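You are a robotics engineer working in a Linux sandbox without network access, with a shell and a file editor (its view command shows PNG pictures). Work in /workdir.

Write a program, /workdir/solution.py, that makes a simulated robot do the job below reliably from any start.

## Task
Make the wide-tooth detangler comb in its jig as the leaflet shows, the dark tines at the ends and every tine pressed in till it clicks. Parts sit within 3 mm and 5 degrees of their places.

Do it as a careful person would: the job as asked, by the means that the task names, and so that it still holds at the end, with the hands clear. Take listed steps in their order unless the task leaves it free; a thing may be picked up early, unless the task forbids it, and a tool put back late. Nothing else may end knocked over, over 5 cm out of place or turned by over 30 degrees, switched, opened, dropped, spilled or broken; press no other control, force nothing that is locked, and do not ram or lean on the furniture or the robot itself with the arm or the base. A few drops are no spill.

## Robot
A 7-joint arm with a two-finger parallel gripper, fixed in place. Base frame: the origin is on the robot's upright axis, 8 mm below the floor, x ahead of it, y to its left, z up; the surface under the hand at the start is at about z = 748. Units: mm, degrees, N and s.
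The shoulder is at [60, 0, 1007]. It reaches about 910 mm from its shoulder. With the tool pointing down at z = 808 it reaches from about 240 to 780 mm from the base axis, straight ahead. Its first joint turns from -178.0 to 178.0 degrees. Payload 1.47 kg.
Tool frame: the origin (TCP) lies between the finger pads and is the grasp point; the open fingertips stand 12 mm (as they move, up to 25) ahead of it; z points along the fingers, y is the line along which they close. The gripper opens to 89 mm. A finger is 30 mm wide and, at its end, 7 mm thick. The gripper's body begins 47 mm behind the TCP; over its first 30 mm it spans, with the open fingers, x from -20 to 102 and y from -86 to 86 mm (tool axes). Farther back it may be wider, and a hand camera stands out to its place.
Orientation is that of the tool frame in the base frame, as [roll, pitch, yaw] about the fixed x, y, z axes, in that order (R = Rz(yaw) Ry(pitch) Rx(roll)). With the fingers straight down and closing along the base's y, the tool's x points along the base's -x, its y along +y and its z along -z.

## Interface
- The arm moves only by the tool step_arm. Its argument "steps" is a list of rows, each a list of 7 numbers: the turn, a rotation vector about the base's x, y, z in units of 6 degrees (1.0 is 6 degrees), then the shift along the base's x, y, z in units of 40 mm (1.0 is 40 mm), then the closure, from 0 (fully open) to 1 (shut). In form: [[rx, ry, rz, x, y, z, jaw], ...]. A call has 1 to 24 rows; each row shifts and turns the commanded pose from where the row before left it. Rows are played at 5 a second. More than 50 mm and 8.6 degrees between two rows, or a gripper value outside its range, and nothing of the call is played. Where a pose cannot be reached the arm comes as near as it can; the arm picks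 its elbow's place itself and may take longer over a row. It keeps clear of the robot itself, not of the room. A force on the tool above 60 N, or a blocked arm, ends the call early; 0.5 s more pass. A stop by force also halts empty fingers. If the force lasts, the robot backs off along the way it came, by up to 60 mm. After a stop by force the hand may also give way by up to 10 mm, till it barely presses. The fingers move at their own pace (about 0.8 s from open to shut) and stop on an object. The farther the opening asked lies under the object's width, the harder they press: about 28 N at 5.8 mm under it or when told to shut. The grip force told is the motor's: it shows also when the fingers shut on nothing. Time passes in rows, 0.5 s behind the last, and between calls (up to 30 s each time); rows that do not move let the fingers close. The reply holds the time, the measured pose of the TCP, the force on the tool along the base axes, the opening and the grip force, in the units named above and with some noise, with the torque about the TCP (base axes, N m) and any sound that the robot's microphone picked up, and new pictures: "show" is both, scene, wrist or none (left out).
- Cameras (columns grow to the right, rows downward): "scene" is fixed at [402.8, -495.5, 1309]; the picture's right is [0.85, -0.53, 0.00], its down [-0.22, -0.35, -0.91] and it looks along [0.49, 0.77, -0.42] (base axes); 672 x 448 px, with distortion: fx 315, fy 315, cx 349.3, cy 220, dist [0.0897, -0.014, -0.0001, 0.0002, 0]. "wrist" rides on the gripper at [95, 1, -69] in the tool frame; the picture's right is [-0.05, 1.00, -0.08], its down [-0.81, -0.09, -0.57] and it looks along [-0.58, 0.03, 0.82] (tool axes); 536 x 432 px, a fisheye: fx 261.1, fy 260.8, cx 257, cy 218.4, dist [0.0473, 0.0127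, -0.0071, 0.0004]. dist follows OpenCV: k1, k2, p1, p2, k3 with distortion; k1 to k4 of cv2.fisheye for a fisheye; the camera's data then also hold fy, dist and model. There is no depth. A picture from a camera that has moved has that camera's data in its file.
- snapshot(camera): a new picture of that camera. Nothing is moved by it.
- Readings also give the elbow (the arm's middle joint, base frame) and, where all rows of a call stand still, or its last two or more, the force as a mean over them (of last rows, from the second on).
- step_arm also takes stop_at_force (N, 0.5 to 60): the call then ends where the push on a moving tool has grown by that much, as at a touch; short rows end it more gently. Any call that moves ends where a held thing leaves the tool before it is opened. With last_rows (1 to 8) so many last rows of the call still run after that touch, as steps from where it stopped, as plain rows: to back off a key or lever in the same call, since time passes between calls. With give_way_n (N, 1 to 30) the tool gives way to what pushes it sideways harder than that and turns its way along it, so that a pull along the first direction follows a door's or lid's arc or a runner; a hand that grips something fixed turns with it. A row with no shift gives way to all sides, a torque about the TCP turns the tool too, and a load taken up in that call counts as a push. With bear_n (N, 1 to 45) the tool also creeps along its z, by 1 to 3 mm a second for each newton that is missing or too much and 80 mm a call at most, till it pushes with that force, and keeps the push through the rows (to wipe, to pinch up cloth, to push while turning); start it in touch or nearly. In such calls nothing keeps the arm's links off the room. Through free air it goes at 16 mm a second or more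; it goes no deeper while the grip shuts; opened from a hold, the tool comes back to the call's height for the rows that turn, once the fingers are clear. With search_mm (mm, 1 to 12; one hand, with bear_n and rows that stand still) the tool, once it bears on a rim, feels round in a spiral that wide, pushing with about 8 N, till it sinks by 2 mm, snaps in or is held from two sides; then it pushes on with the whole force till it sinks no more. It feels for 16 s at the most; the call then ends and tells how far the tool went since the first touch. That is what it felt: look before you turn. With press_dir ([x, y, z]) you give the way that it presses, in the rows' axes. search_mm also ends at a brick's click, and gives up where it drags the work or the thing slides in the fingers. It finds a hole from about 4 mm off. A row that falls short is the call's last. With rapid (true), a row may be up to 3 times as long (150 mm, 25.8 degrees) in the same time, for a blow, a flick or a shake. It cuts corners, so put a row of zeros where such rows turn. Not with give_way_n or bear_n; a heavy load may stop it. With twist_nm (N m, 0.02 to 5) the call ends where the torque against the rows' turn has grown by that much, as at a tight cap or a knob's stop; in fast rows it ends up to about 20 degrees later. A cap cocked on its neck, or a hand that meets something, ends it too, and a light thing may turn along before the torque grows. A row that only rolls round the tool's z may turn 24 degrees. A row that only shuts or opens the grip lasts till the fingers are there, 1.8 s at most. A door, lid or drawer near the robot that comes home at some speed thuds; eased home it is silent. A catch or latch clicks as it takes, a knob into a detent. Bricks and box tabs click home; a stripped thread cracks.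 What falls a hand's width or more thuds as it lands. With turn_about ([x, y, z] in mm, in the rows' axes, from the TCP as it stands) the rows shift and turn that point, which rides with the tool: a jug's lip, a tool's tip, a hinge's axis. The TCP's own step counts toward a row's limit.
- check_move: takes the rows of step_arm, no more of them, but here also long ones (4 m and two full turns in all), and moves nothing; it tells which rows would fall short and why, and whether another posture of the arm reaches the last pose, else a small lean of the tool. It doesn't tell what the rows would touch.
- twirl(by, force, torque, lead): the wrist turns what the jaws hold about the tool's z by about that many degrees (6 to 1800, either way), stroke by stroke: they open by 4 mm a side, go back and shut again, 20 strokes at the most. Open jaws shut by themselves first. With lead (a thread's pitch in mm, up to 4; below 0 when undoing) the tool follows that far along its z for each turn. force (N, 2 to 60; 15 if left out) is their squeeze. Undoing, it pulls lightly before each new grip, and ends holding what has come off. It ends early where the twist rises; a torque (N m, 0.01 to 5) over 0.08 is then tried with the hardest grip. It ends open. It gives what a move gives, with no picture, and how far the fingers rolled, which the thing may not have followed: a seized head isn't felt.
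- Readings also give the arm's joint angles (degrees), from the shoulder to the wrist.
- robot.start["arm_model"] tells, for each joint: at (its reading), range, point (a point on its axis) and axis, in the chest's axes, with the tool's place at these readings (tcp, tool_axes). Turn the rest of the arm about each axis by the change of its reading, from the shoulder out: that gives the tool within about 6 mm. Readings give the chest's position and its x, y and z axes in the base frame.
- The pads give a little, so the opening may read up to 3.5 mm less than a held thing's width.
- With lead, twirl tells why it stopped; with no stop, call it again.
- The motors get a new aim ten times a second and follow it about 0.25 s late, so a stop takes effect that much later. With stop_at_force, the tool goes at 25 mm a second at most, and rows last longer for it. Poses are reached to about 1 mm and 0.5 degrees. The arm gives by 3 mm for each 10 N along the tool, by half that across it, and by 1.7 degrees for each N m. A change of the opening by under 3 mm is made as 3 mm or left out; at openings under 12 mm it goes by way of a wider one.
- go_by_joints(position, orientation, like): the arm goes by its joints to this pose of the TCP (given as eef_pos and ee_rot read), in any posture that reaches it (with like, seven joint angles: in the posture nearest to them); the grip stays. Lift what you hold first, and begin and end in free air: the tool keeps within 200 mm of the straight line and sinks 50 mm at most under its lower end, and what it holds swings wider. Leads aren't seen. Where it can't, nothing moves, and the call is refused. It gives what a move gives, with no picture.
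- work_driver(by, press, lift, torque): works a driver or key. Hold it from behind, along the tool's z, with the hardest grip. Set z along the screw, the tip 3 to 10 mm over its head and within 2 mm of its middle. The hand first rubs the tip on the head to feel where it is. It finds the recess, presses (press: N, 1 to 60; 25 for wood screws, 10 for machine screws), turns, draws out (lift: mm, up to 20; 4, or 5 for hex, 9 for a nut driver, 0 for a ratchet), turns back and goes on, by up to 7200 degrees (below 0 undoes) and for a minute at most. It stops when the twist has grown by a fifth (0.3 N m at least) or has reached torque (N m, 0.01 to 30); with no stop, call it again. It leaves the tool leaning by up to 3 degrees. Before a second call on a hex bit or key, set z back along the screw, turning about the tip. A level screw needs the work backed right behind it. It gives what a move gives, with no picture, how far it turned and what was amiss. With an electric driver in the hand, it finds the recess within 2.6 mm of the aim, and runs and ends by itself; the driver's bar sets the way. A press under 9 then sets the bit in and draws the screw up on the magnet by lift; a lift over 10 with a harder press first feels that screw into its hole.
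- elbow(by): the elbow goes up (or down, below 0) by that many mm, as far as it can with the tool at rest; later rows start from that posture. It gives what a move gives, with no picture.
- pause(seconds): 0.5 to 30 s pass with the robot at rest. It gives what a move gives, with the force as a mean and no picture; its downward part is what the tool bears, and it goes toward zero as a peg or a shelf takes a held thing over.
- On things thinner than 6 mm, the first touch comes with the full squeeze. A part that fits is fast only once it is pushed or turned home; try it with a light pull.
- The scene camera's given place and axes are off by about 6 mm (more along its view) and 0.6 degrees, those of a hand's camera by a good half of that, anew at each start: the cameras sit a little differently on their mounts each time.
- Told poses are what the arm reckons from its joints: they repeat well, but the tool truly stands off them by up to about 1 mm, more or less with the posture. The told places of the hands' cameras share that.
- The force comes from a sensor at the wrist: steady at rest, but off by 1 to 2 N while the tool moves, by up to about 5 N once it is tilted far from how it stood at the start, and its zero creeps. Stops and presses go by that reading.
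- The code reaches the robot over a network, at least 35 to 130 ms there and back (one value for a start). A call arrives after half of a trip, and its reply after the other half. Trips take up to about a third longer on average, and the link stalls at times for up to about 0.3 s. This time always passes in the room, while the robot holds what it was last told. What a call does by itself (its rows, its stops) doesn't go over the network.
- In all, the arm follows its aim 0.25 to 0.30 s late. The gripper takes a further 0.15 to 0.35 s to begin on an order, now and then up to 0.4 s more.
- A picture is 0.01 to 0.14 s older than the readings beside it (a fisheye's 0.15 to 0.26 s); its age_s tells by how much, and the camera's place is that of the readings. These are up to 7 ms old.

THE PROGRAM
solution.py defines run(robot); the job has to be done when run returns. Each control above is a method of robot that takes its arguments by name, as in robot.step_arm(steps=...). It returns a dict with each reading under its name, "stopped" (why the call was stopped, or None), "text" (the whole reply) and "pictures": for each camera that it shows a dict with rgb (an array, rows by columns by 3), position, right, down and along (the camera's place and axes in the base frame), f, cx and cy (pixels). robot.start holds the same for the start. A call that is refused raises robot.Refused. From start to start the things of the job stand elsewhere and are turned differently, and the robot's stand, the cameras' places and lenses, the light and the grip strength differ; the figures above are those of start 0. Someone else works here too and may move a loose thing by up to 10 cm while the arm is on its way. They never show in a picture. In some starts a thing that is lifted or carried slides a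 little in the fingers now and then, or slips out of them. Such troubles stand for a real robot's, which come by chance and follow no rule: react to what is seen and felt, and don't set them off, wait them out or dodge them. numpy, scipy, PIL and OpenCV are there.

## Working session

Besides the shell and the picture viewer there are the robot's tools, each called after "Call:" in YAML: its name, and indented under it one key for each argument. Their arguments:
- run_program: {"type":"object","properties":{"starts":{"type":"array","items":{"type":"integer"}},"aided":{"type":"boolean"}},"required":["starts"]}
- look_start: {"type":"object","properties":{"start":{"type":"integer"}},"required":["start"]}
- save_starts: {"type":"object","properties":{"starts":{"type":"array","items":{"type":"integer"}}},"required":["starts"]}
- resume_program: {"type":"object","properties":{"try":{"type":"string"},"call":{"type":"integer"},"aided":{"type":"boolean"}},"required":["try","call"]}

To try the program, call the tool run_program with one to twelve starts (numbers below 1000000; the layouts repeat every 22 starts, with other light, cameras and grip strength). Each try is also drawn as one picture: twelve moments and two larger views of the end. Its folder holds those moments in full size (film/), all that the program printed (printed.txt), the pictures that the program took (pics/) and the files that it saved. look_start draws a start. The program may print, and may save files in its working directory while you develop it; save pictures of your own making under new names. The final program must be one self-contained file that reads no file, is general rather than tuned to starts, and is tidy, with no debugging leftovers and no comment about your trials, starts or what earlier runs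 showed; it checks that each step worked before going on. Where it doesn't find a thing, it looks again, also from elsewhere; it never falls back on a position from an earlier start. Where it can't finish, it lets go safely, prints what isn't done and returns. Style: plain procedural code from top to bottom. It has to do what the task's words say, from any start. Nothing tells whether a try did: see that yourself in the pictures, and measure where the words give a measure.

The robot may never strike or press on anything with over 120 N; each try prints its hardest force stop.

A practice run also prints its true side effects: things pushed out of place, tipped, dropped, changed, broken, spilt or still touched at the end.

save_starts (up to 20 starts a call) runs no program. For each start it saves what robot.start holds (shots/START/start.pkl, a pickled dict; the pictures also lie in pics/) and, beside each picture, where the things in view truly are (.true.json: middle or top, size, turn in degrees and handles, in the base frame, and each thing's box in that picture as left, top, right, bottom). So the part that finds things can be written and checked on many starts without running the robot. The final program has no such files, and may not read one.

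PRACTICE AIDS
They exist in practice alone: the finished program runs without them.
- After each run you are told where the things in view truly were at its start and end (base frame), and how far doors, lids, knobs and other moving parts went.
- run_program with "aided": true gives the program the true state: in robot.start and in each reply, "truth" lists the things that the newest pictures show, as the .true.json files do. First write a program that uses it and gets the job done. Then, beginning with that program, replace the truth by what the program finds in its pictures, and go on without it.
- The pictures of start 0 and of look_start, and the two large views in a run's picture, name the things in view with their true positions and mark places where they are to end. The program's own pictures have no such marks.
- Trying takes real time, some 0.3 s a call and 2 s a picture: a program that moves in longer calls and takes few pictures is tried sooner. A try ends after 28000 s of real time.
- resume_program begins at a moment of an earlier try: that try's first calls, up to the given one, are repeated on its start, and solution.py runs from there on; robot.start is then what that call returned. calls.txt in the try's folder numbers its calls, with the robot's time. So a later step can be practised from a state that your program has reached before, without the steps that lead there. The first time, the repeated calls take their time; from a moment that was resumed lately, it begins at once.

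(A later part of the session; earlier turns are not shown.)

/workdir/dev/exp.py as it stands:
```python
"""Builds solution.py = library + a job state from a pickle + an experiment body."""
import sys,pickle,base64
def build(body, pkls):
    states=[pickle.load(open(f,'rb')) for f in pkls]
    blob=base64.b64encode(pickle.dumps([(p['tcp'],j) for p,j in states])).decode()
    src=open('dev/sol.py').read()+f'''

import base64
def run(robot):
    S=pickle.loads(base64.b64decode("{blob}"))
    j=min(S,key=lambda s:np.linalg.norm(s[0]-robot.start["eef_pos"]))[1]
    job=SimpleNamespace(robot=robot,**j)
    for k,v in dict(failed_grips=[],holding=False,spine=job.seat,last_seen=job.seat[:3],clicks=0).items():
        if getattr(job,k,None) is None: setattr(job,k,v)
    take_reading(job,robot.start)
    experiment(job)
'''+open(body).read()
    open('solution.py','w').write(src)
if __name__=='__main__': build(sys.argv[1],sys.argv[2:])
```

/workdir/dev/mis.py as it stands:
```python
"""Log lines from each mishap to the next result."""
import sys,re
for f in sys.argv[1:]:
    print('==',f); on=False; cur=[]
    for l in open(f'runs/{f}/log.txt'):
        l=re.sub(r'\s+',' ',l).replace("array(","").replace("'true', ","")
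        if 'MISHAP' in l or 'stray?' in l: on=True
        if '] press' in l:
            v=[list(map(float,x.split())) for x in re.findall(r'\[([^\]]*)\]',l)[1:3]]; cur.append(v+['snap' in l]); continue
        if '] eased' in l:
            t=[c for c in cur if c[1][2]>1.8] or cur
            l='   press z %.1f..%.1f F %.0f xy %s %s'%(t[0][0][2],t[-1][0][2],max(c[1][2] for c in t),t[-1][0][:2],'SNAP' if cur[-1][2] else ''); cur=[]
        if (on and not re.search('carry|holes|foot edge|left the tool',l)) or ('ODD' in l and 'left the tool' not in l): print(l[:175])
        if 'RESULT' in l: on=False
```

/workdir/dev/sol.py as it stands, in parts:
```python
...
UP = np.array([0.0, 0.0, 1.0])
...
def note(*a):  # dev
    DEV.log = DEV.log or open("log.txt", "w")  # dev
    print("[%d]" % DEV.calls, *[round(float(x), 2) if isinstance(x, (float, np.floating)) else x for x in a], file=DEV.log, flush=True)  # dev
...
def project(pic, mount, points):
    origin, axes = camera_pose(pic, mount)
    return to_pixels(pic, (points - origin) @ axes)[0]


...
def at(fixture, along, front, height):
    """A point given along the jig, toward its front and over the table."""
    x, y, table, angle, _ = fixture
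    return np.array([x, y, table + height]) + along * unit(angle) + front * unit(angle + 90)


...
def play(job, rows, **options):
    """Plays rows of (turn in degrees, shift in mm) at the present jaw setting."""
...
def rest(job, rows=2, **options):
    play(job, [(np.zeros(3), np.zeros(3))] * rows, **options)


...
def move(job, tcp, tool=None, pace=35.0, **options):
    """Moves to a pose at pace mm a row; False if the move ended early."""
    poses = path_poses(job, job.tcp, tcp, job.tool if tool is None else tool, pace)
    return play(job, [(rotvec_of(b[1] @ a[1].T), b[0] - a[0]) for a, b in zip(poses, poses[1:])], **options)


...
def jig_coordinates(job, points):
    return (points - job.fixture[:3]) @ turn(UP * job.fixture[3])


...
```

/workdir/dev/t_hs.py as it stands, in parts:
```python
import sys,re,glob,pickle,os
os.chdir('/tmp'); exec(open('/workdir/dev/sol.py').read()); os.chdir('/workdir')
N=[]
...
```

Call:
run_program:
  starts: [22,24,25,26,27,42]
  aided: true

```text
start 22: the program ran to its end; ended at 1239 s after 873 calls; force stops 0; side effects: none; picture: runs/029_start22/film.png
truly, at the start (base frame, mm): comb spine middle [504.0, 276.0, 759.0], turned 59.0 degrees; end tine middle [621.0, 418.0, 784.0], turned -90.0 degrees; comb tine middle [541.0, 419.0, 782.0], turned -90.0 degrees; comb tine middle [581.0, 418.0, 782.0], turned -90.0 degrees; comb tine middle [661.0, 418.0, 782.0], turned -90.0 degrees; comb tine middle [539.0, 19.0, 782.0], turned -90.0 degrees; comb tine middle [620.0, 18.0, 782.0], turned -90.0 degrees; comb tine middle [580.0, 18.0, 782.0], turned -90.0 degrees; end tine middle [660.0, 18.0, 784.0], turned -90.0 degrees; jojoba roller bottle middle [457.0, -96.0, 777.0], turned -27.0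 degrees; rosemary roller bottle middle [535.0, -106.0, 777.0], turned -147.0 degrees; lavender roller bottle middle [655.0, -65.0, 777.0], turned -141.0 degrees; rosehip roller bottle middle [601.0, -146.0, 777.0], turned -108.0 degrees
truly, at the end (base frame, mm): comb spine middle [600.0, 218.0, 766.0], turned -90.0 degrees; end tine middle [600.0, 306.0, 796.0], turned -180.0 degrees; comb tine middle [600.0, 278.0, 794.0], turned -90.0 degrees; comb tine middle [600.0, 292.0, 795.0], turned -109.0 degrees; comb tine middle [600.0, 220.0, 794.0], turned -77.0 degrees; comb tine middle [600.0, 235.0, 795.0], turned -90.0 degrees; comb tine middle [600.0, 263.0, 794.0], turned -132.0 degrees; comb tine middle [600.0, 249.0, 794.0], turned 136.0 degrees; end tine middle [600.0, 206.0, 796.0], turned 140.0 degrees; comb leaflet middle [844.0, 178.0, 875.0], turned -90.0 degrees; lavender roller bottle middle [655.0, -65.0, 777.0], turned -141.0 degrees; rosemary roller bottle middle [535.0, -106.0, 777.0], turned -147.0 degrees; jojoba roller bottle middle [457.0, -96.0, 777.0], turned -27.0 degrees
truly, parts that move: dial turns from 0 (shut) to 355 (open) degrees: 0 at the start, 0 to 0 on the way, 0 at the end
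tine 1: the part slipped out of the fingers
tine 1: it didn't click
tine 1: something was in the fingers' way
tine 1: something was in the fingers' way
tine 1: the fingers met something beside the tine
tine 1: the fingers met something beside the tine
tine 2: the part slipped out of the fingers
tine 5: the part slipped out of the fingers
tine 5: the part slipped out of the fingers
done: the spine is in its jig and all eight tines have clicked in

start 24: the program ran to its end; ended at 1767 s after 1352 calls; force stops 0; side effects: none; picture: runs/029_start24/film.png
truly, at the start (base frame, mm): comb spine middle [550.0, 148.0, 760.0], turned 69.0 degrees; end tine middle [738.0, 366.0, 786.0], turned -95.0 degrees; comb tine middle [611.0, 377.0, 784.0], turned -95.0 degrees; comb tine middle [653.0, 374.0, 784.0], turned -95.0 degrees; comb tine middle [695.0, 370.0, 784.0], turned -95.0 degrees; comb tine middle [574.0, -21.0, 784.0], turned -95.0 degrees; comb tine middle [659.0, -29.0, 784.0], turned -95.0 degrees; comb tine middle [701.0, -33.0, 784.0], turned -95.0 degrees; end tine middle [617.0, -25.0, 786.0], turned -95.0 degrees; jojoba roller bottle middle [509.0, -163.0, 779.0], turned -95.0 degrees; rosemary roller bottle middle [562.0, -162.0, 779.0], turned -127.0 degrees
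truly, at the end (base frame, mm): comb spine middle [657.0, 169.0, 772.0], turned -88.0 degrees; end tine middle [738.0, 366.0, 786.0], turned -95.0 degrees; comb tine middle [449.0, 225.0, 753.0], turned -169.0 degrees; comb tine middle [584.0, 251.0, 753.0], turned 21.0 degrees; comb tine middle [577.0, 248.0, 758.0], turned 33.0 degrees; comb tine middle [604.0, 354.0, 753.0], turned 83.0 degrees; comb tine middle [629.0, 251.0, 753.0], turned 163.0 degrees; comb tine middle [580.0, 232.0, 753.0], turned -145.0 degrees; end tine middle [685.0, 264.0, 773.0], turned 92.0 degrees; comb leaflet middle [894.0, 118.0, 877.0], turned -101.0 degrees
tine 1: the part slipped out of the fingers
tine 2: the part slipped out of the fingers
tine 2: the part slipped out of the fingers
tine 2: the part slipped out of the fingers
tine 2: the tine didn't find its hole
tine 2: the tine didn't find its hole
tine 2: the tine didn't find its hole
tine 2: the tine didn't find its hole
tine 2: the part slipped out of the fingers
tine 2: the tine didn't find its hole
tine 2: the tine didn't find its hole
tine 2: there is no room to grip the stray tine
tine 2: there is no room to grip the stray tine
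not done: tine 2 wouldn't go in; the spine is in the jig, and 7 of 8 tines remain to be fitted

start 25: the program ran to its end; ended at 1428 s after 1002 calls; force stops 0; side effects: none; picture: runs/029_start25/film.png
truly, at the start (base frame, mm): comb spine middle [281.0, -524.0, 757.0], turned 8.0 degrees; end tine middle [498.0, -562.0, 783.0], turned -174.0 degrees; comb tine middle [490.0, -481.0, 781.0], turned -174.0 degrees; comb tine middle [494.0, -522.0, 781.0], turned -174.0 degrees; comb tine middle [96.0, -563.0, 781.0], turned -174.0 degrees; comb tine middle [92.0, -522.0, 781.0], turned -174.0 degrees; comb tine middle [100.0, -603.0, 781.0], turned -174.0 degrees; comb tine middle [105.0, -643.0, 781.0], turned -174.0 degrees; end tine middle [502.0, -602.0, 783.0], turned -174.0 degrees; jojoba roller bottle middle [-84.0, -483.0, 777.0], turned -123.0 degrees; rosemary roller bottle middle [-33.0, -576.0, 777.0], turned 132.0 degrees; green roller ball middle [-194.0, -512.0, 763.0], turned -174.0 degrees; lavender roller bottle middle [54.0, -594.0, 777.0], turned -158.0 degrees; yellow roller ball middle [-238.0, -517.0, 763.0], turned -174.0 degrees; rosehip roller bottle middle [-91.0, -696.0, 777.0], turned -123.0 degrees
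truly, at the end (base frame, mm): comb spine middle [298.0, -562.0, 765.0], turned -174.0 degrees; end tine middle [386.0, -553.0, 795.0], turned -65.0 degrees; comb tine middle [358.0, -556.0, 794.0], turned -174.0 degrees; comb tine middle [372.0, -555.0, 794.0], turned 113.0 degrees; comb tine middle [329.0, -559.0, 795.0], turned -54.0 degrees; comb tine middle [314.0, -561.0, 793.0], turned -41.0 degrees; comb tine middle [300.0, -562.0, 794.0], turned 46.0 degrees; comb tine middle [343.0, -558.0, 793.0], turned 143.0 degrees; end tine middle [286.0, -563.0, 795.0], turned 142.0 degrees; comb leaflet middle [409.0, -783.0, 877.0], turned 177.0 degrees; lavender roller bottle middle [54.0, -594.0, 777.0], turned -158.0 degrees
truly, parts that move: dial turns from 0 (shut) to 355 (open) degrees: 0 at the start, 0 to 0 on the way, 0 at the end
tine 1: the part slipped out of the fingers
tine 1: the part slipped out of the fingers
tine 1: the part slipped out of the fingers
tine 2: it slid in the fingers
tine 2: the part slipped out of the fingers
tine 2: the part slipped out of the fingers
tine 5: the part slipped out of the fingers
tine 8: it slid in the fingers
done: the spine is in its jig and all eight tines have clicked in

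start 26: the program ran to its end; ended at 1605 s after 1077 calls; force stops 0; side effects: none; picture: runs/029_start26/film.png
truly, at the start (base frame, mm): comb spine middle [773.0, -104.0, 757.0], turned 124.0 degrees; end tine middle [397.0, -400.0, 782.0], turned -138.0 degrees; comb tine middle [695.0, -132.0, 780.0], turned -138.0 degrees; comb tine middle [748.0, -191.0, 780.0], turned -138.0 degrees; comb tine middle [775.0, -221.0, 780.0], turned -138.0 degrees; comb tine middle [424.0, -429.0, 780.0], turned -138.0 degrees; comb tine middle [451.0, -459.0, 780.0], turned -138.0 degrees; comb tine middle [478.0, -489.0, 780.0], turned -138.0 degrees; end tine middle [721.0, -162.0, 782.0], turned -138.0 degrees; jojoba roller bottle middle [354.0, -465.0, 778.0], turned -157.0 degrees; rosemary roller bottle middle [224.0, -541.0, 778.0], turned -162.0 degrees; rosehip roller bottle middle [290.0, -566.0, 778.0], turned -162.0 degrees; green roller ball middle [162.0, -558.0, 763.0], turned -138.0 degrees; lavender roller bottle middle [391.0, -564.0, 778.0], turned -130.0 degrees; yellow roller ball middle [128.0, -589.0, 763.0], turned -138.0 degrees
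truly, at the end (base frame, mm): comb spine middle [586.0, -310.0, 765.0], turned -138.0 degrees; end tine middle [653.0, -251.0, 795.0], turned -99.0 degrees; comb tine middle [597.0, -220.0, 750.0], turned 130.0 degrees; comb tine middle [620.0, -280.0, 793.0], turned -48.0 degrees; comb tine middle [609.0, -289.0, 793.0], turned -137.0 degrees; comb tine middle [631.0, -270.0, 793.0], turned -138.0 degrees; comb tine middle [629.0, -231.0, 750.0], turned 135.0 degrees; comb tine middle [642.0, -260.0, 793.0], turned 151.0 degrees; end tine middle [721.0, -162.0, 782.0], turned -138.0 degrees; comb leaflet middle [712.0, -544.0, 883.0], turned -135.0 degrees
tine 2: the part slipped out of the fingers
tine 3: the part slipped out of the fingers
tine 3: the part slipped out of the fingers
tine 3: something was in the fingers' way
tine 3: something was in the fingers' way
tine 3: the fingers met something beside the tine
tine 3: something was in the fingers' way
tine 4: something was in the fingers' way
tine 4: something was in the fingers' way
tine 4: something was in the fingers' way
tine 4: something was in the fingers' way
tine 4: something was in the fingers' way
tine 4: the fingers met something beside the tine
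tine 4: the part slipped out of the fingers
tine 5: something was in the fingers' way
tine 5: something was in the fingers' way
tine 5: the fingers met something beside the tine
tine 5: something was in the fingers' way
tine 5: the fingers met something beside the tine
tine 5: the fingers met something beside the tine
tine 6: something was in the fingers' way
tine 6: something was in the fingers' way
tine 6: something was in the fingers' way
tine 6: something was in the fingers' way
tine 6: something was in the fingers' way
tine 6: the fingers met something beside the tine
tine 6: the fingers met something beside the tine
tine 6: the fingers met something beside the tine
tine 6: the fingers met something beside the tine
tine 6: something was in the fingers' way
tine 6: the fingers met something beside the tine
tine 6: the fingers met something beside the tine
not done: tine 6 wouldn't go in; the spine is in the jig, and 3 of 8 tines remain to be fitted

start 27: the program ran to its end; ended at 1226 s after 882 calls; force stops 0; side effects: none; picture: runs/029_start27/film.png
truly, at the start (base frame, mm): comb spine middle [548.0, 119.0, 747.0], turned -85.0 degrees; end tine middle [677.0, 304.0, 774.0], turned -101.0 degrees; comb tine middle [718.0, 296.0, 772.0], turned -101.0 degrees; comb tine middle [680.0, -104.0, 772.0], turned -101.0 degrees; comb tine middle [759.0, 288.0, 772.0], turned -101.0 degrees; comb tine middle [558.0, -80.0, 772.0], turned -101.0 degrees; comb tine middle [599.0, -88.0, 772.0], turned -101.0 degrees; comb tine middle [639.0, -96.0, 772.0], turned -101.0 degrees; end tine middle [637.0, 312.0, 774.0], turned -101.0 degrees; jojoba roller bottle middle [485.0, -165.0, 770.0], turned -44.0 degrees
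truly, at the end (base frame, mm): comb spine middle [658.0, 104.0, 755.0], turned -101.0 degrees; end tine middle [656.0, 92.0, 787.0], turned -101.0 degrees; comb tine middle [662.0, 121.0, 785.0], turned 155.0 degrees; comb tine middle [673.0, 180.0, 785.0], turned -144.0 degrees; comb tine middle [659.0, 107.0, 785.0], turned -101.0 degrees; comb tine middle [664.0, 136.0, 785.0], turned -101.0 degrees; comb tine middle [668.0, 151.0, 786.0], turned 154.0 degrees; comb tine middle [670.0, 165.0, 785.0], turned -142.0 degrees; end tine middle [676.0, 195.0, 787.0], turned -23.0 degrees; comb leaflet middle [851.0, -58.0, 862.0], turned -93.0 degrees; lavender roller bottle middle [630.0, -199.0, 770.0], turned -86.0 degrees; jojoba roller bottle middle [485.0, -165.0, 770.0], turned -44.0 degrees; rosehip roller bottle middle [640.0, -255.0, 770.0], turned -86.0 degrees
truly, parts that move: dial turns from 0 (shut) to 355 (open) degrees: 0 at the start, 0 to 0 on the way, 0 at the end
spine: the part slipped out of the fingers
spine: the part slipped out of the fingers
tine 2: the part slipped out of the fingers
tine 2: the part slipped out of the fingers
tine 2: the part slipped out of the fingers
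tine 2: the part slipped out of the fingers
tine 4: the part slipped out of the fingers
tine 6: the part slipped out of the fingers
done: the spine is in its jig and all eight tines have clicked in

start 42: the program ran to its end; ended at 1069 s after 673 calls; force stops 0; side effects: none; picture: runs/029_start42/film.png
truly, at the start (base frame, mm): comb spine middle [429.0, 318.0, 741.0], turned -65.0 degrees; end tine middle [715.0, 337.0, 767.0], turned -96.0 degrees; comb tine middle [594.0, 351.0, 765.0], turned -96.0 degrees; comb tine middle [590.0, -51.0, 765.0], turned -96.0 degrees; comb tine middle [674.0, 342.0, 765.0], turned -96.0 degrees; comb tine middle [550.0, -47.0, 765.0], turned -96.0 degrees; comb tine middle [630.0, -56.0, 765.0], turned -96.0 degrees; comb tine middle [670.0, -60.0, 765.0], turned -96.0 degrees; end tine middle [634.0, 346.0, 767.0], turned -96.0 degrees; rosemary roller bottle middle [504.0, -225.0, 764.0], turned -123.0 degrees; jojoba roller bottle middle [534.0, -133.0, 764.0], turned -109.0 degrees; green roller ball middle [480.0, -318.0, 748.0], turned -96.0 degrees; yellow roller ball middle [474.0, -366.0, 748.0], turned -96.0 degrees; lavender roller bottle middle [655.0, -171.0, 764.0], turned -151.0 degrees; rosehip roller bottle middle [642.0, -294.0, 764.0], turned -89.0 degrees
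truly, at the end (base frame, mm): comb spine middle [632.0, 146.0, 749.0], turned -96.0 degrees; end tine middle [715.0, 337.0, 767.0], turned -96.0 degrees; comb tine middle [640.0, 220.0, 777.0], turned 102.0 degrees; comb tine middle [536.0, 9.0, 734.0], turned -117.0 degrees; comb tine middle [635.0, 177.0, 777.0], turned -18.0 degrees; comb tine middle [636.0, 191.0, 777.0], turned -96.0 degrees; comb tine middle [589.0, -23.0, 734.0], turned 65.0 degrees; comb tine middle [638.0, 205.0, 777.0], turned -137.0 degrees; end tine middle [641.0, 234.0, 779.0], turned -33.0 degrees; jojoba roller bottle middle [534.0, -133.0, 764.0], turned -109.0 degrees; lavender roller bottle middle [655.0, -171.0, 764.0], turned -151.0 degrees; comb leaflet middle [846.0, 91.0, 855.0], turned -98.0 degrees; rosemary roller bottle middle [504.0, -225.0, 764.0], turned -123.0 degrees; rosehip roller bottle middle [642.0, -294.0, 764.0], turned -89.0 degrees
truly, parts that move: dial turns from 0 (shut) to 355 (open) degrees: 0 at the start, 0 to 0 on the way, 0 at the end
tine 2: the part slipped out of the fingers
tine 2: the part slipped out of the fingers
tine 4: the part slipped out of the fingers
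tine 4: there is no room to grip the stray tine
tine 4: there is no room to grip the stray tine
tine 4: there is no room to grip the stray tine
tine 4: there is no room to grip the stray tine
tine 4: there is no room to grip the stray tine
tine 4: the part slipped out of the fingers
tine 5: there is no room to grip the stray tine
tine 5: there is no room to grip the stray tine
tine 5: there is no room to grip the stray tine
tine 5: there is no room to grip the stray tine
tine 5: there is no room to grip the stray tine
tine 5: there is no room to grip the stray tine
tine 6: there is no room to grip the stray tine
tine 6: there is no room to grip the stray tine
tine 6: there is no room to grip the stray tine
tine 6: there is no room to grip the stray tine
tine 6: there is no room to grip the stray tine
tine 6: there is no room to grip the stray tine
tine 6: there is no room to grip the stray tine
tine 6: there is no room to grip the stray tine
tine 6: there is no room to grip the stray tine
tine 6: there is no room to grip the stray tine
tine 6: there is no room to grip the stray tine
tine 6: there is no room to grip the stray tine
not done: tine 6 wouldn't go in; the spine is in the jig, and 3 of 8 tines remain to be fitted
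```

```bash
cd /workdir && python3 dev/mis.py 029_start22 | grep -v contrast | head -60; python3 dev/mis.py 029_start26 | grep -v contrast | sed -n 1,62p
```

```text
== 029_start22
[80] MISHAP the part slipped out of the fingers [73. 31. 83.] 
[85] stray? [197. 171. 5.] 
[92] fit tine dark [196.42 170.96 5.62] [-31.64 -0.41] level 0.39 ([ 1.19, -0.6 , -0.12]), 90, 148.0) 
[92] fit tine dark [196.79 170.7 5.22] [-32.28 -0.9 ] level 0.33 ([ 1.61, -0.74, 0.28]), 90, 148.0) 
[92] flat ease -48.53 
[92] loose grip 9.09 (180, 21.99047044784035, 22, 0, 0, 3.3, 5.1) 
   press z -1.2..-1.2 F 3 xy [0.77, -0.07] 
[112] gap 10.5 10.3 [ 0.1 -0.18 -0.49] 28.3 
[124] stray? [ 60. 108. 5.] 
[131] fit tine dark [ 59.76 108.48 5.31] [50.55 -1.67] level 0.3 ([0.52, 1.38, 0.19]), 90, -130.0) 
[131] flat ease 10.62 
   press z -0.6..-0.6 F 5 xy [0.41, -0.45] 
[149] ground 0.22 
[150] gap 10.1 10.3 [-1.36 -0.9 -0.53] 28.2 
[154] foot [0.15 1.4 ] ([-1.4 , 0.13, -1.32]), 58, -116.0) 58.0 [ 6.7 0. 44.26] 
   press z 1.3..-0.6 F 10 xy [0.24, -0.23] 
[171] nudge [-0.79 1.44 0.67] 
   press z 11.3..-4.9 F 0 xy [-0.15, 0.51] 
[192] MISHAP it didn't click [80. -0. 98.] 
[197] stray? [89. -1. 23.] 
[205] stray? [ 60. -131. 5.] 
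[212] fit tine dark [ 60.38 -129.26 5.55] [ 6.27 -4.52] level 0.32 ([ 1.61, 1.67, -0.05]), 90, -174.0) 
[212] flat ease -67.06 
[212] loose grip 25.52 (0, 30.986571994684134, 15, 12, 12.5, 3.3, 3.6) 
[216] MISHAP something was in the fingers' way [ 67. -129. 46.] 
[221] stray? [ 59. -130. 5.] 
[228] fit tine dark [ 60.57 -129.36 5.65] [ 5.91 -4.96] level 0.33 ([ 1.81, 1.72, -0.15]), 90, -174.0) 
[228] flat ease -68.44 
[228] loose grip 26.66 (0, 21.99047044784035, 15, 12, 12.5, 3.3, 3.3) 
[232] MISHAP something was in the fingers' way [ 59. -131. 47.] 
[237] stray? [ 60. -130. 5.] 
[244] fit tine dark [ 60.76 -129.19 5.52] [ 6.29 -3.77] level 0.32 ([ 1.84, 1.98, -0.02]), 90, -174.0) 
[244] flat ease -66.93 
[244] loose grip 32.23 (180, 13.99393573953477, 15, -12, -12.5, 2.0, 3.6) 
   press z 7.8..7.8 F 3 xy [0.76, -0.6] 
[258] MISHAP the fingers met something beside the tine [ 52. -132. 39.] 
[264] stray? [ 61. -130. 5.] 
[271] fit tine dark [ 60.7 -129.23 5.36] [ 6.55 -4.48] level 0.32 ([1.82, 1.9 , 0.14]), 90, -174.0) 
[271] flat ease -66.06 
[271] loose grip 38.19 (0, 30.986571994684134, 15, 12, 12.5, 3.3, 3.5) 
   press z 6.7..6.7 F 3 xy [-0.04, -1.02] 
[284] MISHAP the fingers met something beside the tine [ 68. -130. 36.] 
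[286] TAKE dark [620.87 419.15 753.25] cost 10.8 heading 90.0 tilt 0.0 
[295] gap 10.5 10.3 [-0.04 -0.37 -0.57] 28.2 
[301] foot [-0.25 0.95] ([0.3 , 0.13, 0.5 ]), 20, -180.0) 20.0 [-8.53 0. 42.75] 
   press z -0.5..-10.4 F 21 xy [-0.47, 0.38] SNAP
[324] RESULT 0 6 [35.0, 38.7, -7.7, 89.7, 5.9, 52.0, 115.5] 
[339] MISHAP the part slipped out of the fingers [151. 48. 62.] 
[344] stray? [118. 88. 5.] 
[351] fit tine light [118.52 89.13 4.28] [85.49 -0.2 ] level 0.31 ([0.59, 0.79, 0.22]), 90, -95.0) 
[351] flat ease 1.87 
   press z -0.3..-0.3 F 2 xy [0.26, 0.06] 
[369] ground 0.46 
[370] gap 8.8 8.7 [-1. -0.72 0.22] 27.5 
[374] foot [0.05 0.65] ([-0.83, -0.27, -0.3 ]), 58, -77.0) 58.0 [ 6.71 0. 44.83] 
   press z -0.0..-2.8 F 11 xy [0.1, -0.31] 
[393] nudge [-1.91 0.02 -1.38] 
   press z 5.2..-0.5 F 20 xy [-0.93, 1.09] SNAP
[418] RESULT 1 1 [27.6, 33.4, 0.1, 90.8, -0.2, 55.8, 118.0] 
== 029_start26
[122] MISHAP the part slipped out of the fingers [71. 62. 79.] 
[127] stray? [92. 49. 5.] 
[134] fit tine light [92.6 48.92 4.58] [-4.92 -0.78] level 0.41 ([ 1.79, -0.3 , -0.99]), 90, 127.0) 
[134] flat ease -14.46 
[134] loose grip 14.84 (0, 13.925530546040731, 21, 0, -12.5, 3.3, 4.5) 
   press z -0.9..-0.9 F 3 xy [-0.09, -0.3] 
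[154] gap 8.4 8.65 [0.36 0.08 0.17] 23.1 
[166] stray? [59. 74. 5.] 
[173] fit tine light [60.09 74.68 4.52] [57.66 -0.24] level 0.44 ([ 0.37, -0.79, -0.94]), 90, -170.0) 
[173] flat ease 14.36 
   press z -0.5..-0.5 F 3 xy [0.21, 0.31] 
[191] ground 0.2 
[192] gap 8.4 8.65 [ 0.11 1.38 -0.37] 23.3 
[196] foot [0.1 0.95] ([-0.14, 0.72, -1. ]), 58, 162.0) 58.0 [ 6.63 0. 45.17] 
   press z 0.1..-3.2 F 10 xy [-0.32, 0.19] 
[215] nudge [-1. 2.12 0.95] 
   press z 5.0..-0.6 F 16 xy [0.67, 1.8] SNAP
[238] RESULT 1 1 [-27.8, 38.3, 3.9, 83.0, -2.7, 58.7, 114.7] 
[254] MISHAP the part slipped out of the fingers [-165. 48. 70.] 
[259] stray? [-148. 50. 5.] 
[266] fit tine light [-147.62 50.45 4.37] [69.89 -0.79] level 0.39 ([ 0.47, -0.63, -0.78]), 90, -158.0) 
[266] flat ease -16.51 
[266] loose grip 9.09 (0, 21.88297657234972, 21, 0, 0, 3.3, 4.2) 
   press z -0.6..-0.6 F 2 xy [-0.33, -0.33] 
[285] gap 8.7 8.65 [0.69 0.47 0.06] 22.5 
[296] stray? [-61. 77. 5.] 
[303] fit tine light [-60.17 77.18 4.35] [18.2 -0.59] level 0.4 ([ 1.39, -0.15, -0.76]), 90, 150.0) 
[303] flat ease 13.46 
   press z -0.9..-0.9 F 5 xy [0.2, -0.16] 
[321] ground -0.01 
[322] gap 8.7 8.65 [ 0.54 1.7 -1.76] 23.3 
[327] MISHAP the part slipped out of the fingers [71. 50. 75.] 
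[332] stray? [85. 29. 5.] 
[339] fit tine light [85.94 29.99 5.4 ] [ 3.4 -1.41] level 0.39 ([ 1.48, -0.78, -1.81]), 90, 135.0) 
[339] flat ease -9.22 
[339] loose grip 49.32 (90, 28.547337619383498, 69, 12, 12.5, 3.3, 1.2) 
[343] MISHAP something was in the fingers' way [86. 37. 39.] 
[348] stray? [85. 30. 5.] 
[355] fit tine light [86.13 30.22 5.23] [ 3.76 -1.67] level 0.39 ([ 1.48, -0.47, -1.65]), 90, 135.0) 
[355] flat ease -8.82 
[355] loose grip 61.59 (90, 28.547337619383498, 69, 12, 12.5, 3.3, 1.2) 
[359] MISHAP something was in the fingers' way [86. 38. 38.] 
[364] stray? [84. 30. 5.] 
[371] fit tine light [85.71 30. 5.33] [ 3.89 -2.82] level 0.39 ([ 1.3 , -0.9 , -1.75]), 90, 135.0) 
[371] flat ease -8.64 
[371] loose grip 76.08 (90, 28.547337619383498, 69, 12, 12.5, 3.3, 0.9) 
   press z 11.2..11.2 F 4 xy [1.12, -1.22] 
[384] MISHAP the fingers met something beside the tine [86. 38. 34.] 
[389] stray? [85. 30. 5.] 
[396] fit tine light [85.93 29.96 5.47] [ 3.42 -1.28] level 0.38 ([ 1.5 , -0.8 , -1.88]), 90, 135.0) 
[396] flat ease -9.19 
[396] loose grip 85.73 (90, 28.547337619383498, 69, 12, 12.5, 3.3, 1.2) 
[400] MISHAP something was in the fingers' way [85. 38. 35.] 
[402] TAKE light [ 424.75 -430.5 752.13] cost 0.0 heading 0.0 tilt 0.0 
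[411] gap 8.7 8.65 [0.27 0.16 0.36] 22.8 
[417] foot [0.1 1.4] ([-0.04, 0.94, -0.4 ]), 20, -138.0) 20.0 [-8.96 0. 42.71] 
   press z -0.4..-10.4 F 18 xy [0.38, -0.04] 
[443] nudge [-2.08 1.41 -1.05] 
   press z 4.4..-1.0 F 18 xy [0.04, 0.29] SNAP
[468] RESULT 2 6 [-33.3, 38.0, 9.5, 84.1, -6.9, 58.6, 115.8] 
[471] stray? [45. 0. 23.] 
```

```bash
cd /workdir && cat > dev/mont.py <<'EOF'
"""Montage of program pictures: mont.py out run:call[:along,front,h,half] ..."""
import sys,pickle,cv2,numpy as np
sys.path.insert(0,'/workdir/dev'); from sol import *
tiles=[]
for a in sys.argv[2:]:
    w=a.split(':'); import glob
    n=int(w[1])
    while not glob.glob('runs/%s/p%03d.pkl'%(w[0],n)): n-=1
    p,j=pickle.load(open('runs/%s/p%03d.pkl'%(w[0],n),'rb')); im=p['rgb'][...,::-1]
    if len(w)>2:
        *q,h=map(float,w[2].split(',')); c=project(p,j['mount'],at(j['fixture'],*q))
        im=cv2.getRectSubPix(np.ascontiguousarray(im),(int(2*h*1.24),int(2*h)),tuple(map(float,c)))
    im=cv2.resize(im,(536,432),interpolation=cv2.INTER_CUBIC); cv2.putText(im,'%s:%d'%(w[0][4:],n),(5,20),0,0.6,(0,0,255),2); tiles.append(im)
while len(tiles)%3 and len(tiles)>3: tiles.append(tiles[0]*0)
cv2.imwrite(sys.argv[1],np.vstack([np.hstack(tiles[i:i+3]) for i in range(0,len(tiles),3)]))
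EOF
python3 dev/mont.py /tmp/m1.png 029_start22:208 029_start22:210 029_start22:212 && python3 -c "
import pickle,sys; sys.path.insert(0,'dev'); from sol import *
p,j=pickle.load(open('runs/029_start22/p212.pkl','rb')); job=SimpleNamespace(**j)
print(jig_coordinates(job,job.leaflet[0]),job.leaflet[1]-job.fixture[3])
for t in p['truth']:
    if 'leaf' in t['name']: print(t)
"; python3 dev/mis.py 029_start22 | grep -v contrast | tail -22; sed -n 214,218p runs/029_start22/joints.txt
```

```text
[ -42. -146.    0.] 0.5
{'name': 'comb leaflet', 'centre': [837.0, 176.0, 875.0], 'size': [404.0, 185.0, 255.0], 'yaw': -89.0, 'tilt': 0, 'foot_top_z': [748.0, 1003.0]}
   press z 0.4..-2.6 F 9 xy [0.31, -0.14] 
[641] nudge [-1.64 1.13 0.25] 
   press z 5.2..-1.0 F 18 xy [-0.86, 0.39] SNAP
[665] RESULT 4 2 [24.1, 30.1, -0.3, 96.1, 0.2, 54.0, 114.0] 
[746] stray? [-12. -0. 23.] 
[753] stray? [ 42. -132. 5.] 
[760] fit tine dark [ 60.09 -129.38 5.78] [ 6.58 -5.6 ] level 0.33 ([ 1.44, 1.42, -0.28]), 90, -174.0) 
[760] flat ease -66.09 
[760] loose grip 25.28 (0, 30.986571994684134, 15, 12, 12.5, 3.3, 3.6) 
   press z 2.6..2.6 F 3 xy [0.57, -0.47] 
[778] gap 10.1 10.3 [-0.14 -0.29 0.66] 27.6 
[790] stray? [61. 74. 5.] 
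[797] fit tine dark [61.62 73.7 5.41] [39.3 -1.57] level 0.32 ([0.17, 1.45, 0.09]), 90, -141.0) 
[797] flat ease 10.9 
   press z -0.5..-0.5 F 4 xy [0.35, -0.48] 
[815] ground 0.33 
[816] gap 10.5 10.3 [-1.35 -1.08 -0.07] 28.0 
[820] foot [-0.3 1.25] ([-0.86, 0.12, -0.79]), 58, 173.0) 58.0 [ 6.84 0. 44.03] 
   press z 1.4..-1.8 F 11 xy [-0.08, -0.24] 
[838] nudge [-3.14 0.46 -1.09] 
   press z 4.8..-1.1 F 21 xy [-1.54, 1.41] SNAP
[863] RESULT 7 0 [11.3, 26.9, 10.2, 101.0, -5.9, 52.6, 113.7] 
215 343.9 [20.9, 65.9, -3.1, 41.7, 15.4, 70.2, 98.7] [729.1 287.1 810.9] -264 12 15.0 [-0.2 -0.4 -0.2]
216 345.8 [20.9, 66.8, -3.1, 42.9, 15.6, 68.0, 98.3] [729.7 286.1 793.5] -264 12 15.0 [ 0.1 -0.4 -0.2]
217 347.8 [20.9, 56.4, -3.5, 45.2, 15.1, 76.1, 99.8] [716.3 280.3 894.7] -264 12 15.0 [ 0.2 -0.6 -0.2]
218 349.9 [20.9, 56.4, -3.5, 45.2, 15.1, 76.1, 99.8] [716.2 280.2 894.3] -264 12 88.9 [ 0.19 -0.49 -0.48]
219 351.6 [20.8, 47.6, -3.8, 45.6, 14.6, 84.4, 101.3] [691.9 270.6 986.8] -264 12 88.9 [ 0.2 -0.2 -0.5]
```

View /tmp/m1.png

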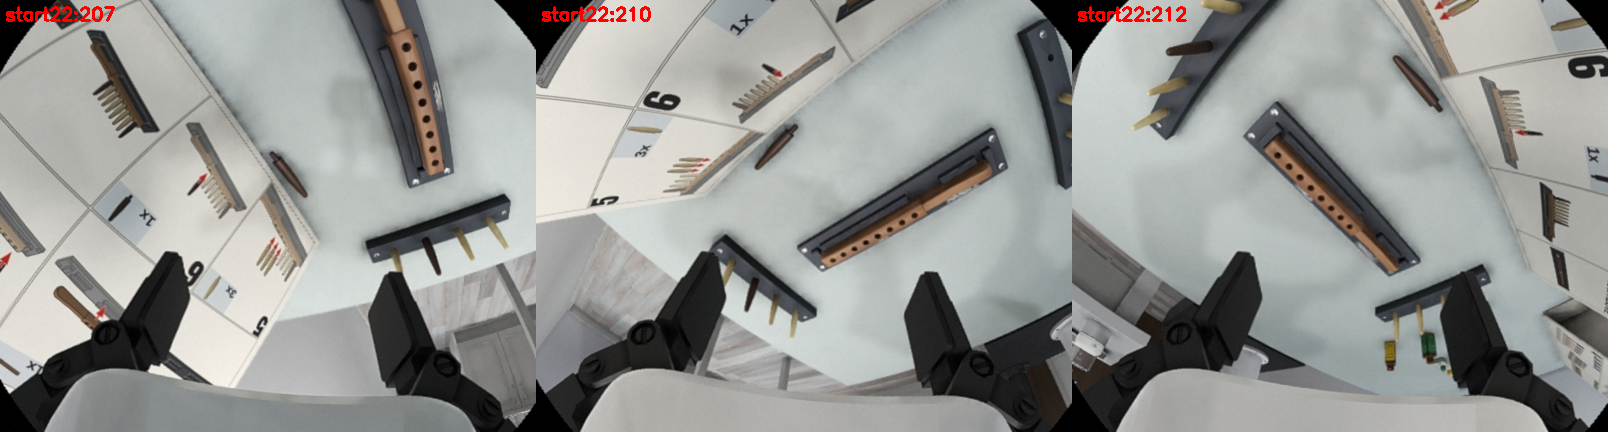

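```bash
cd /workdir && python3 -c "
import pickle,sys,glob; sys.path.insert(0,'dev'); from sol import *
last=None
for f in sorted(glob.glob('runs/029_start22/p*.pkl')):
    p,j=pickle.load(open(f,'rb'))
    for t in p['truth'] or []:
        if 'leaf' in t['name'] and t!=last: print(f,t); last=t
"; sed -n '231,234p;250,260p;279,286p;772,780p' runs/029_start22/joints.txt; ls runs/029_start22/film | head -20
```

```text
runs/029_start22/p005.pkl {'name': 'comb leaflet', 'centre': [837.0, 176.0, 875.0], 'size': [404.0, 185.0, 255.0], 'yaw': -89.0, 'tilt': 0, 'foot_top_z': [748.0, 1003.0]}
runs/029_start22/p221.pkl {'name': 'comb leaflet', 'centre': [838.0, 176.0, 875.0], 'size': [404.0, 185.0, 255.0], 'yaw': -90.0, 'tilt': 0, 'foot_top_z': [748.0, 1003.0]}
runs/029_start22/p237.pkl {'name': 'comb leaflet', 'centre': [839.0, 177.0, 875.0], 'size': [404.0, 185.0, 255.0], 'yaw': -90.0, 'tilt': 0, 'foot_top_z': [748.0, 1003.0]}
runs/029_start22/p264.pkl {'name': 'comb leaflet', 'centre': [842.0, 177.0, 875.0], 'size': [404.0, 185.0, 255.0], 'yaw': -90.0, 'tilt': 0, 'foot_top_z': [748.0, 1003.0]}
runs/029_start22/p301.pkl {'name': 'comb leaflet', 'centre': [843.0, 177.0, 875.0], 'size': [404.0, 185.0, 255.0], 'yaw': -90.0, 'tilt': 0, 'foot_top_z': [748.0, 1003.0]}
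runs/029_start22/p790.pkl {'name': 'comb leaflet', 'centre': [844.0, 178.0, 875.0], 'size': [404.0, 185.0, 255.0], 'yaw': -90.0, 'tilt': 0, 'foot_top_z': [748.0, 1003.0]}
232 377.2 [20.2, 65.5, -2.5, 45.0, 14.8, 67.1, 97.7] [731.2 277.8 795. ] -264 12 15.0 [ 0.5 -0.1 -0.4]
233 379.0 [20.1, 56.7, -2.9, 44.7, 14.3, 76.3, 99.5] [719.  273.4 893.1] -264 12 15.0 [0. 0. 0.]
234 381.3 [20.1, 56.8, -2.9, 44.7, 14.3, 76.3, 99.5] [718.9 273.5 892.8] -264 12 88.5 [ 0.06 -0.26 -0.27]
235 383.0 [20.0, 47.8, -3.2, 44.9, 13.9, 84.9, 101.0] [694.6 263.1 987.6] -264 12 88.5 [ 0.2 -0.5 -0.3]
251 410.0 [8.4, 66.8, 24.1, 46.9, -11.5, 66.0, -73.5] [729.8 271.4 790.8] -84 12 15.7 [ 0.1 -0.2 -0.2]
252 410.9 [8.2, 67.1, 24.4, 46.6, -11.3, 66.0, -74.4] [731.3 270.7 790.4] -84 12 15.7 [-1.8 -0.8  2.5]
253 411.8 [8.1, 66.6, 24.2, 47.8, -11.6, 64.4, -74.1] [733.4 271.2 789.9] -84 12 15.7 [-4.4 -1.7  6.9]
254 412.9 [8.4, 67.1, 24.1, 46.7, -11.6, 65.5, -73.9] [732.4 271.2 789.6] -84 12 15.7 [-3.13 -1.03  5.51]
255 413.7 [8.3, 66.9, 24.1, 47.3, -11.6, 65.0, -73.9] [731.7 271.2 788.3] -84 12 15.7 [-3.4 -0.5  6.1]
256 414.6 [8.1, 66.6, 24.1, 48.1, -11.6, 64.5, -73.9] [731.3 271.  787.1] -84 12 15.7 [-3.7 -0.4  6.3]
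257 415.5 [8.0, 66.3, 24.1, 48.9, -11.7, 63.8, -73.9] [731.4 271.  786.6] -84 12 15.7 [-4.8 -0.1  8.1]
258 416.6 [8.2, 66.7, 24.0, 47.9, -11.7, 64.4, -73.8] [732.1 271.1 787. ] -84 12 15.7 [-4.1 -1.1  6.7]
259 419.2 [8.5, 60.2, 24.9, 42.6, -10.0, 77.1, -73.1] [722.7 266.6 887.9] -84 12 15.7 [ 0.3 -0.3 -0.1]
260 421.3 [8.5, 60.2, 24.9, 42.6, -10.0, 77.1, -73.1] [722.7 266.6 887.8] -84 12 88.9 [ 0.23 -0.24 -0.32]
261 423.2 [6.7, 49.7, 26.2, 45.0, -8.2, 85.0, -72.0] [695.3 255.  986.4] -84 12 88.9 [ 0.3 -0.1 -1. ]
280 459.9 [19.4, 67.6, 0.7, 42.9, 12.3, 67.2, 98.3] [728.9 286.3 783.7] -263 12 14.7 [ 0.5 -0.3 -0.5]
281 461.0 [19.4, 67.6, 0.6, 42.9, 12.3, 67.2, 98.4] [729.  286.4 783.9] -263 12 14.7 [ 0.41 -0.41 -0.45]
282 461.9 [19.5, 67.6, 0.6, 43.1, 12.3, 67.0, 98.4] [728.6 287.6 782.9] -263 12 14.7 [ 0.1 -0.4 -0.3]
283 462.9 [19.6, 67.4, 0.6, 43.7, 12.2, 66.2, 98.3] [730.  287.  782.9] -263 12 14.7 [-1.5 -0.5  2.2]
284 464.0 [19.6, 68.1, 0.5, 42.1, 12.1, 67.2, 98.6] [730.5 287.2 783.2] -263 12 14.7 [-1.5 -0.8  1.4]
285 465.9 [19.4, 57.5, 0.1, 43.4, 11.9, 76.7, 100.2] [717.3 281.4 892.9] -263 12 14.7 [ 0.4 -0.8 -0.8]
286 467.9 [19.5, 57.4, 0.1, 43.6, 11.9, 76.5, 100.2] [717.1 281.9 893.3] -263 12 88.9 [ 0.4  -0.44 -0.29]
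287 471.0 [33.1, 56.3, 7.7, 44.4, -6.5, 79.8, 39.0] [623.1 413.4 893.4] -180 0 22.0 [-0.2 -0.3 -0.8]
779 1110.7 [19.9, 67.4, -0.4, 42.0, 13.0, 68.1, 98.6] [730.5 286.9 791.5] -264 12 10.1 [ 0.  -0.3  0.3]
780 1112.2 [19.8, 58.9, -0.7, 45.6, 12.9, 73.0, 99.5] [721.  282.2 864.5] -264 12 10.1 [ 0.1 -0.2  0.3]
781 1114.9 [14.4, 23.9, 12.3, 104.0, 14.9, 57.8, 67.5] [522.9 284.3 864.5] -230 18 10.1 [ 0.2 -0.4  0.5]
782 1116.4 [15.1, 30.9, 12.0, 106.2, 15.2, 48.7, 65.4] [523.9 285.2 793.6] -230 18 10.1 [-0.1 -0.2  0.4]
783 1119.3 [15.2, 32.2, 11.9, 106.3, 15.2, 47.4, 65.0] [523.5 285.2 781.5] -230 18 10.1 [ 0.2 -0.3  0.4]
784 1120.5 [15.2, 32.3, 12.0, 106.1, 15.0, 47.6, 64.6] [523.5 285.4 781.5] -230 18 17.8 [ 0.24 -0.31  0.35]
785 1122.0 [15.1, 30.6, 12.0, 106.0, 15.0, 49.5, 65.1] [523.3 285.3 796.8] -230 18 17.8 [ 0.2 -0.2  0.4]
786 1123.7 [14.7, 21.9, 11.9, 101.9, 14.8, 61.9, 68.1] [523.5 284.7 893.4] -230 18 17.8 [0.2 0.  0.3]
787 1125.8 [14.6, 21.9, 11.9, 101.9, 14.8, 62.0, 68.1] [523.5 284.7 893.4] -230 18 88.9 [ 0.28 -0.19  0.25]
00_0s.png
01_47s.png
02_85s.png
03_136s.png
04_191s.png
05_300s.png
06_419s.png
07_611s.png
08_715s.png
09_885s.png
10_1035s.png
11_1239s.png
```

```bash
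cd /workdir && cat > dev/x_tq.py <<'EOF'
def experiment(job):
    job.jaw=1-job.reply['finger_gap']/89; job.holding=0
    move(job,job.tcp+6*UP); rest(job,4); f0=job.force; t0=np.array(job.reply['torque'])
    for k in range(12):
        play(job,[(np.zeros(3),-1.5*UP)]); rest(job,4)
        f=(job.force-f0)@job.tool; t=(np.array(job.reply['torque'])-t0)@job.tool*1000
        note(jig_coordinates(job,job.tcp),'F',f,'T',t,'closest',np.cross(f,t)/(f@f),'dir',f/np.linalg.norm(f))
        if np.linalg.norm(f)>7: break
    rest(job,show='both')
EOF
python3 dev/exp.py dev/x_tq.py runs/029_start22/p244.pkl
```

```text
(no output)
```

Call:
resume_program:
  try: "029_start22"
  call: 251
  aided: true

```text
start 22: the program ran to its end; ended at 434 s after 19 calls; force stops 0; side effects: comb leaflet is still touched; picture: runs/030_start22/film.png
truly, at the start (base frame, mm): comb spine middle [504.0, 276.0, 759.0], turned 59.0 degrees; end tine middle [621.0, 418.0, 784.0], turned -90.0 degrees; comb tine middle [541.0, 419.0, 782.0], turned -90.0 degrees; comb tine middle [581.0, 418.0, 782.0], turned -90.0 degrees; comb tine middle [661.0, 418.0, 782.0], turned -90.0 degrees; comb tine middle [539.0, 19.0, 782.0], turned -90.0 degrees; comb tine middle [620.0, 18.0, 782.0], turned -90.0 degrees; comb tine middle [580.0, 18.0, 782.0], turned -90.0 degrees; end tine middle [660.0, 18.0, 784.0], turned -90.0 degrees; jojoba roller bottle middle [457.0, -96.0, 777.0], turned -27.0 degrees; rosemary roller bottle middle [535.0, -106.0, 777.0], turned -147.0 degrees; lavender roller bottle middle [655.0, -65.0, 777.0], turned -141.0 degrees; rosehip roller bottle middle [601.0, -146.0, 777.0], turned -108.0 degrees
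truly, at the end (base frame, mm): comb spine middle [601.0, 218.0, 766.0], turned -90.0 degrees; end tine middle [621.0, 418.0, 784.0], turned -90.0 degrees; comb tine middle [541.0, 419.0, 782.0], turned -90.0 degrees; comb tine middle [581.0, 418.0, 782.0], turned -90.0 degrees; comb tine middle [661.0, 418.0, 782.0], turned -90.0 degrees; comb tine middle [539.0, 19.0, 782.0], turned -90.0 degrees; comb tine middle [620.0, 18.0, 782.0], turned -90.0 degrees; comb tine middle [580.0, 18.0, 782.0], turned -90.0 degrees; end tine middle [730.0, 277.0, 753.0], turned -174.0 degrees; comb leaflet middle [841.0, 177.0, 875.0], turned -90.0 degrees; lavender roller bottle middle [655.0, -65.0, 777.0], turned -141.0 degrees; rosemary roller bottle middle [535.0, -106.0, 777.0], turned -147.0 degrees; rosehip roller bottle middle [601.0, -146.0, 777.0], turned -108.0 degrees
truly, parts that move: dial turns from 0 (shut) to 355 (open) degrees: 0 at the start, 0 to 0 on the way, 0 at the end
```

```bash
cd /workdir && cat runs/030_start22/log.txt; ls runs/030_start22/pics | tail -4
```

```text
[4] [  51.87 -130.23   47.8 ] F [ 0.01  0.07 -0.02] T [15.38 41.87  3.29] closest [ 189.67  -57.92 -149.66] dir [ 0.09  0.96 -0.26]
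[6] [  51.87 -130.23   47.1 ] F [-0.07  0.21  0.15] T [67.12 57.05 -6.31] closest [-139.39  135.48 -257.68] dir [-0.28  0.78  0.56]
[8] [  51.87 -130.43   44.6 ] F [-0.01  0.11  0.07] T [20.49 12.05 -5.91] closest [ -86.61   80.87 -135.38] dir [-0.05  0.84  0.53]
[10] [  51.77 -130.13   43.8 ] F [-0.11 -0.04 -0.05] T [-15.87  58.63  -3.21] closest [ 200.95   30.78 -430.92] dir [-0.85 -0.33 -0.42]
[12] [  51.97 -130.73   43.5 ] F [ 0.16 -2.38 -2.68] T [-250.01   34.59   -0.79] closest [  7.36  52.14 -45.81] dir [ 0.04 -0.66 -0.75]
[14] [  52.28 -131.13   43.1 ] F [ 0.3  -3.04 -3.91] T [-387.32   10.28  -19.48] closest [  4.03  61.66 -47.67] dir [ 0.06 -0.61 -0.79]
[16] [  51.98 -132.23   43.4 ] F [ 0.64 -3.93 -5.34] T [-478.01    7.69  -29.08] closest [  3.5  57.9 -42.2] dir [ 0.1  -0.59 -0.8 ]
[18] [  52.28 -132.83   42.7 ] F [ 0.49 -4.33 -7.12] T [-623.4   -17.04   -9.12] closest [ -1.17  63.73 -38.86] dir [ 0.06 -0.52 -0.85]
313_scene.json
313_scene.png
313_wrist.json
313_wrist.png
```

```bash
cd /workdir && ls runs/030_start22/film; python3 -c "
import cv2,glob
a=cv2.imread('runs/030_start22/pics/313_scene.png'); f=sorted(glob.glob('runs/030_start22/film/*'))[-1]; b=cv2.imread(f); print(b.shape)
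cv2.imwrite('/tmp/m1.png',cv2.resize(a[120:330,200:480],None,fx=4,fy=4,interpolation=cv2.INTER_CUBIC))"
```

```text
00_0s.png
01_24s.png
02_47s.png
03_74s.png
04_96s.png
05_123s.png
06_153s.png
07_191s.png
08_239s.png
09_300s.png
10_374s.png
11_434s.png
(400, 640, 3)
```

View /tmp/m1.png

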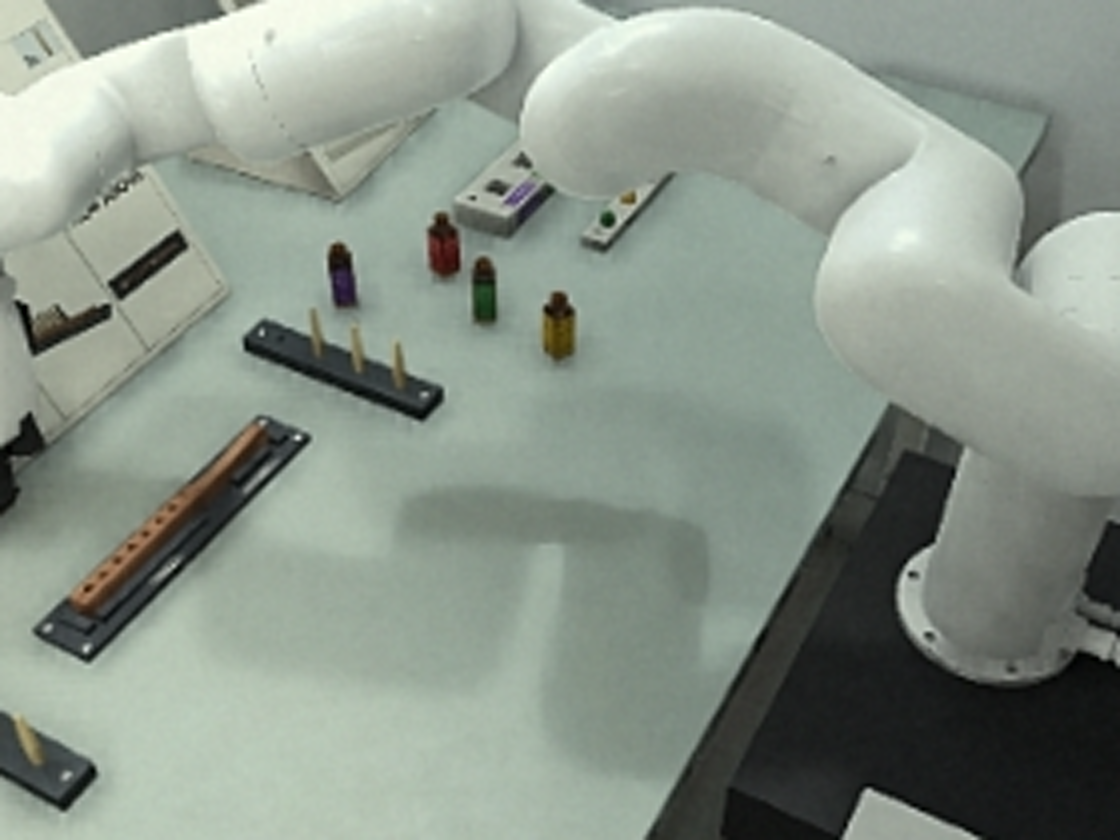

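```bash
cd /workdir && python3 -c "
import cv2,glob,numpy as np
a=cv2.imread('runs/030_start22/pics/313_scene.png'); f=sorted(glob.glob('runs/030_start22/film/*'))[-1]; b=cv2.imread(f)
a=cv2.resize(a[130:280,130:270],None,fx=5,fy=5,interpolation=cv2.INTER_CUBIC); b=cv2.resize(b,(1200,750),interpolation=cv2.INTER_CUBIC)[:,200:1000]
cv2.imwrite('/tmp/m1.png',np.hstack([a,b]))"
```

```text
(no output)
```

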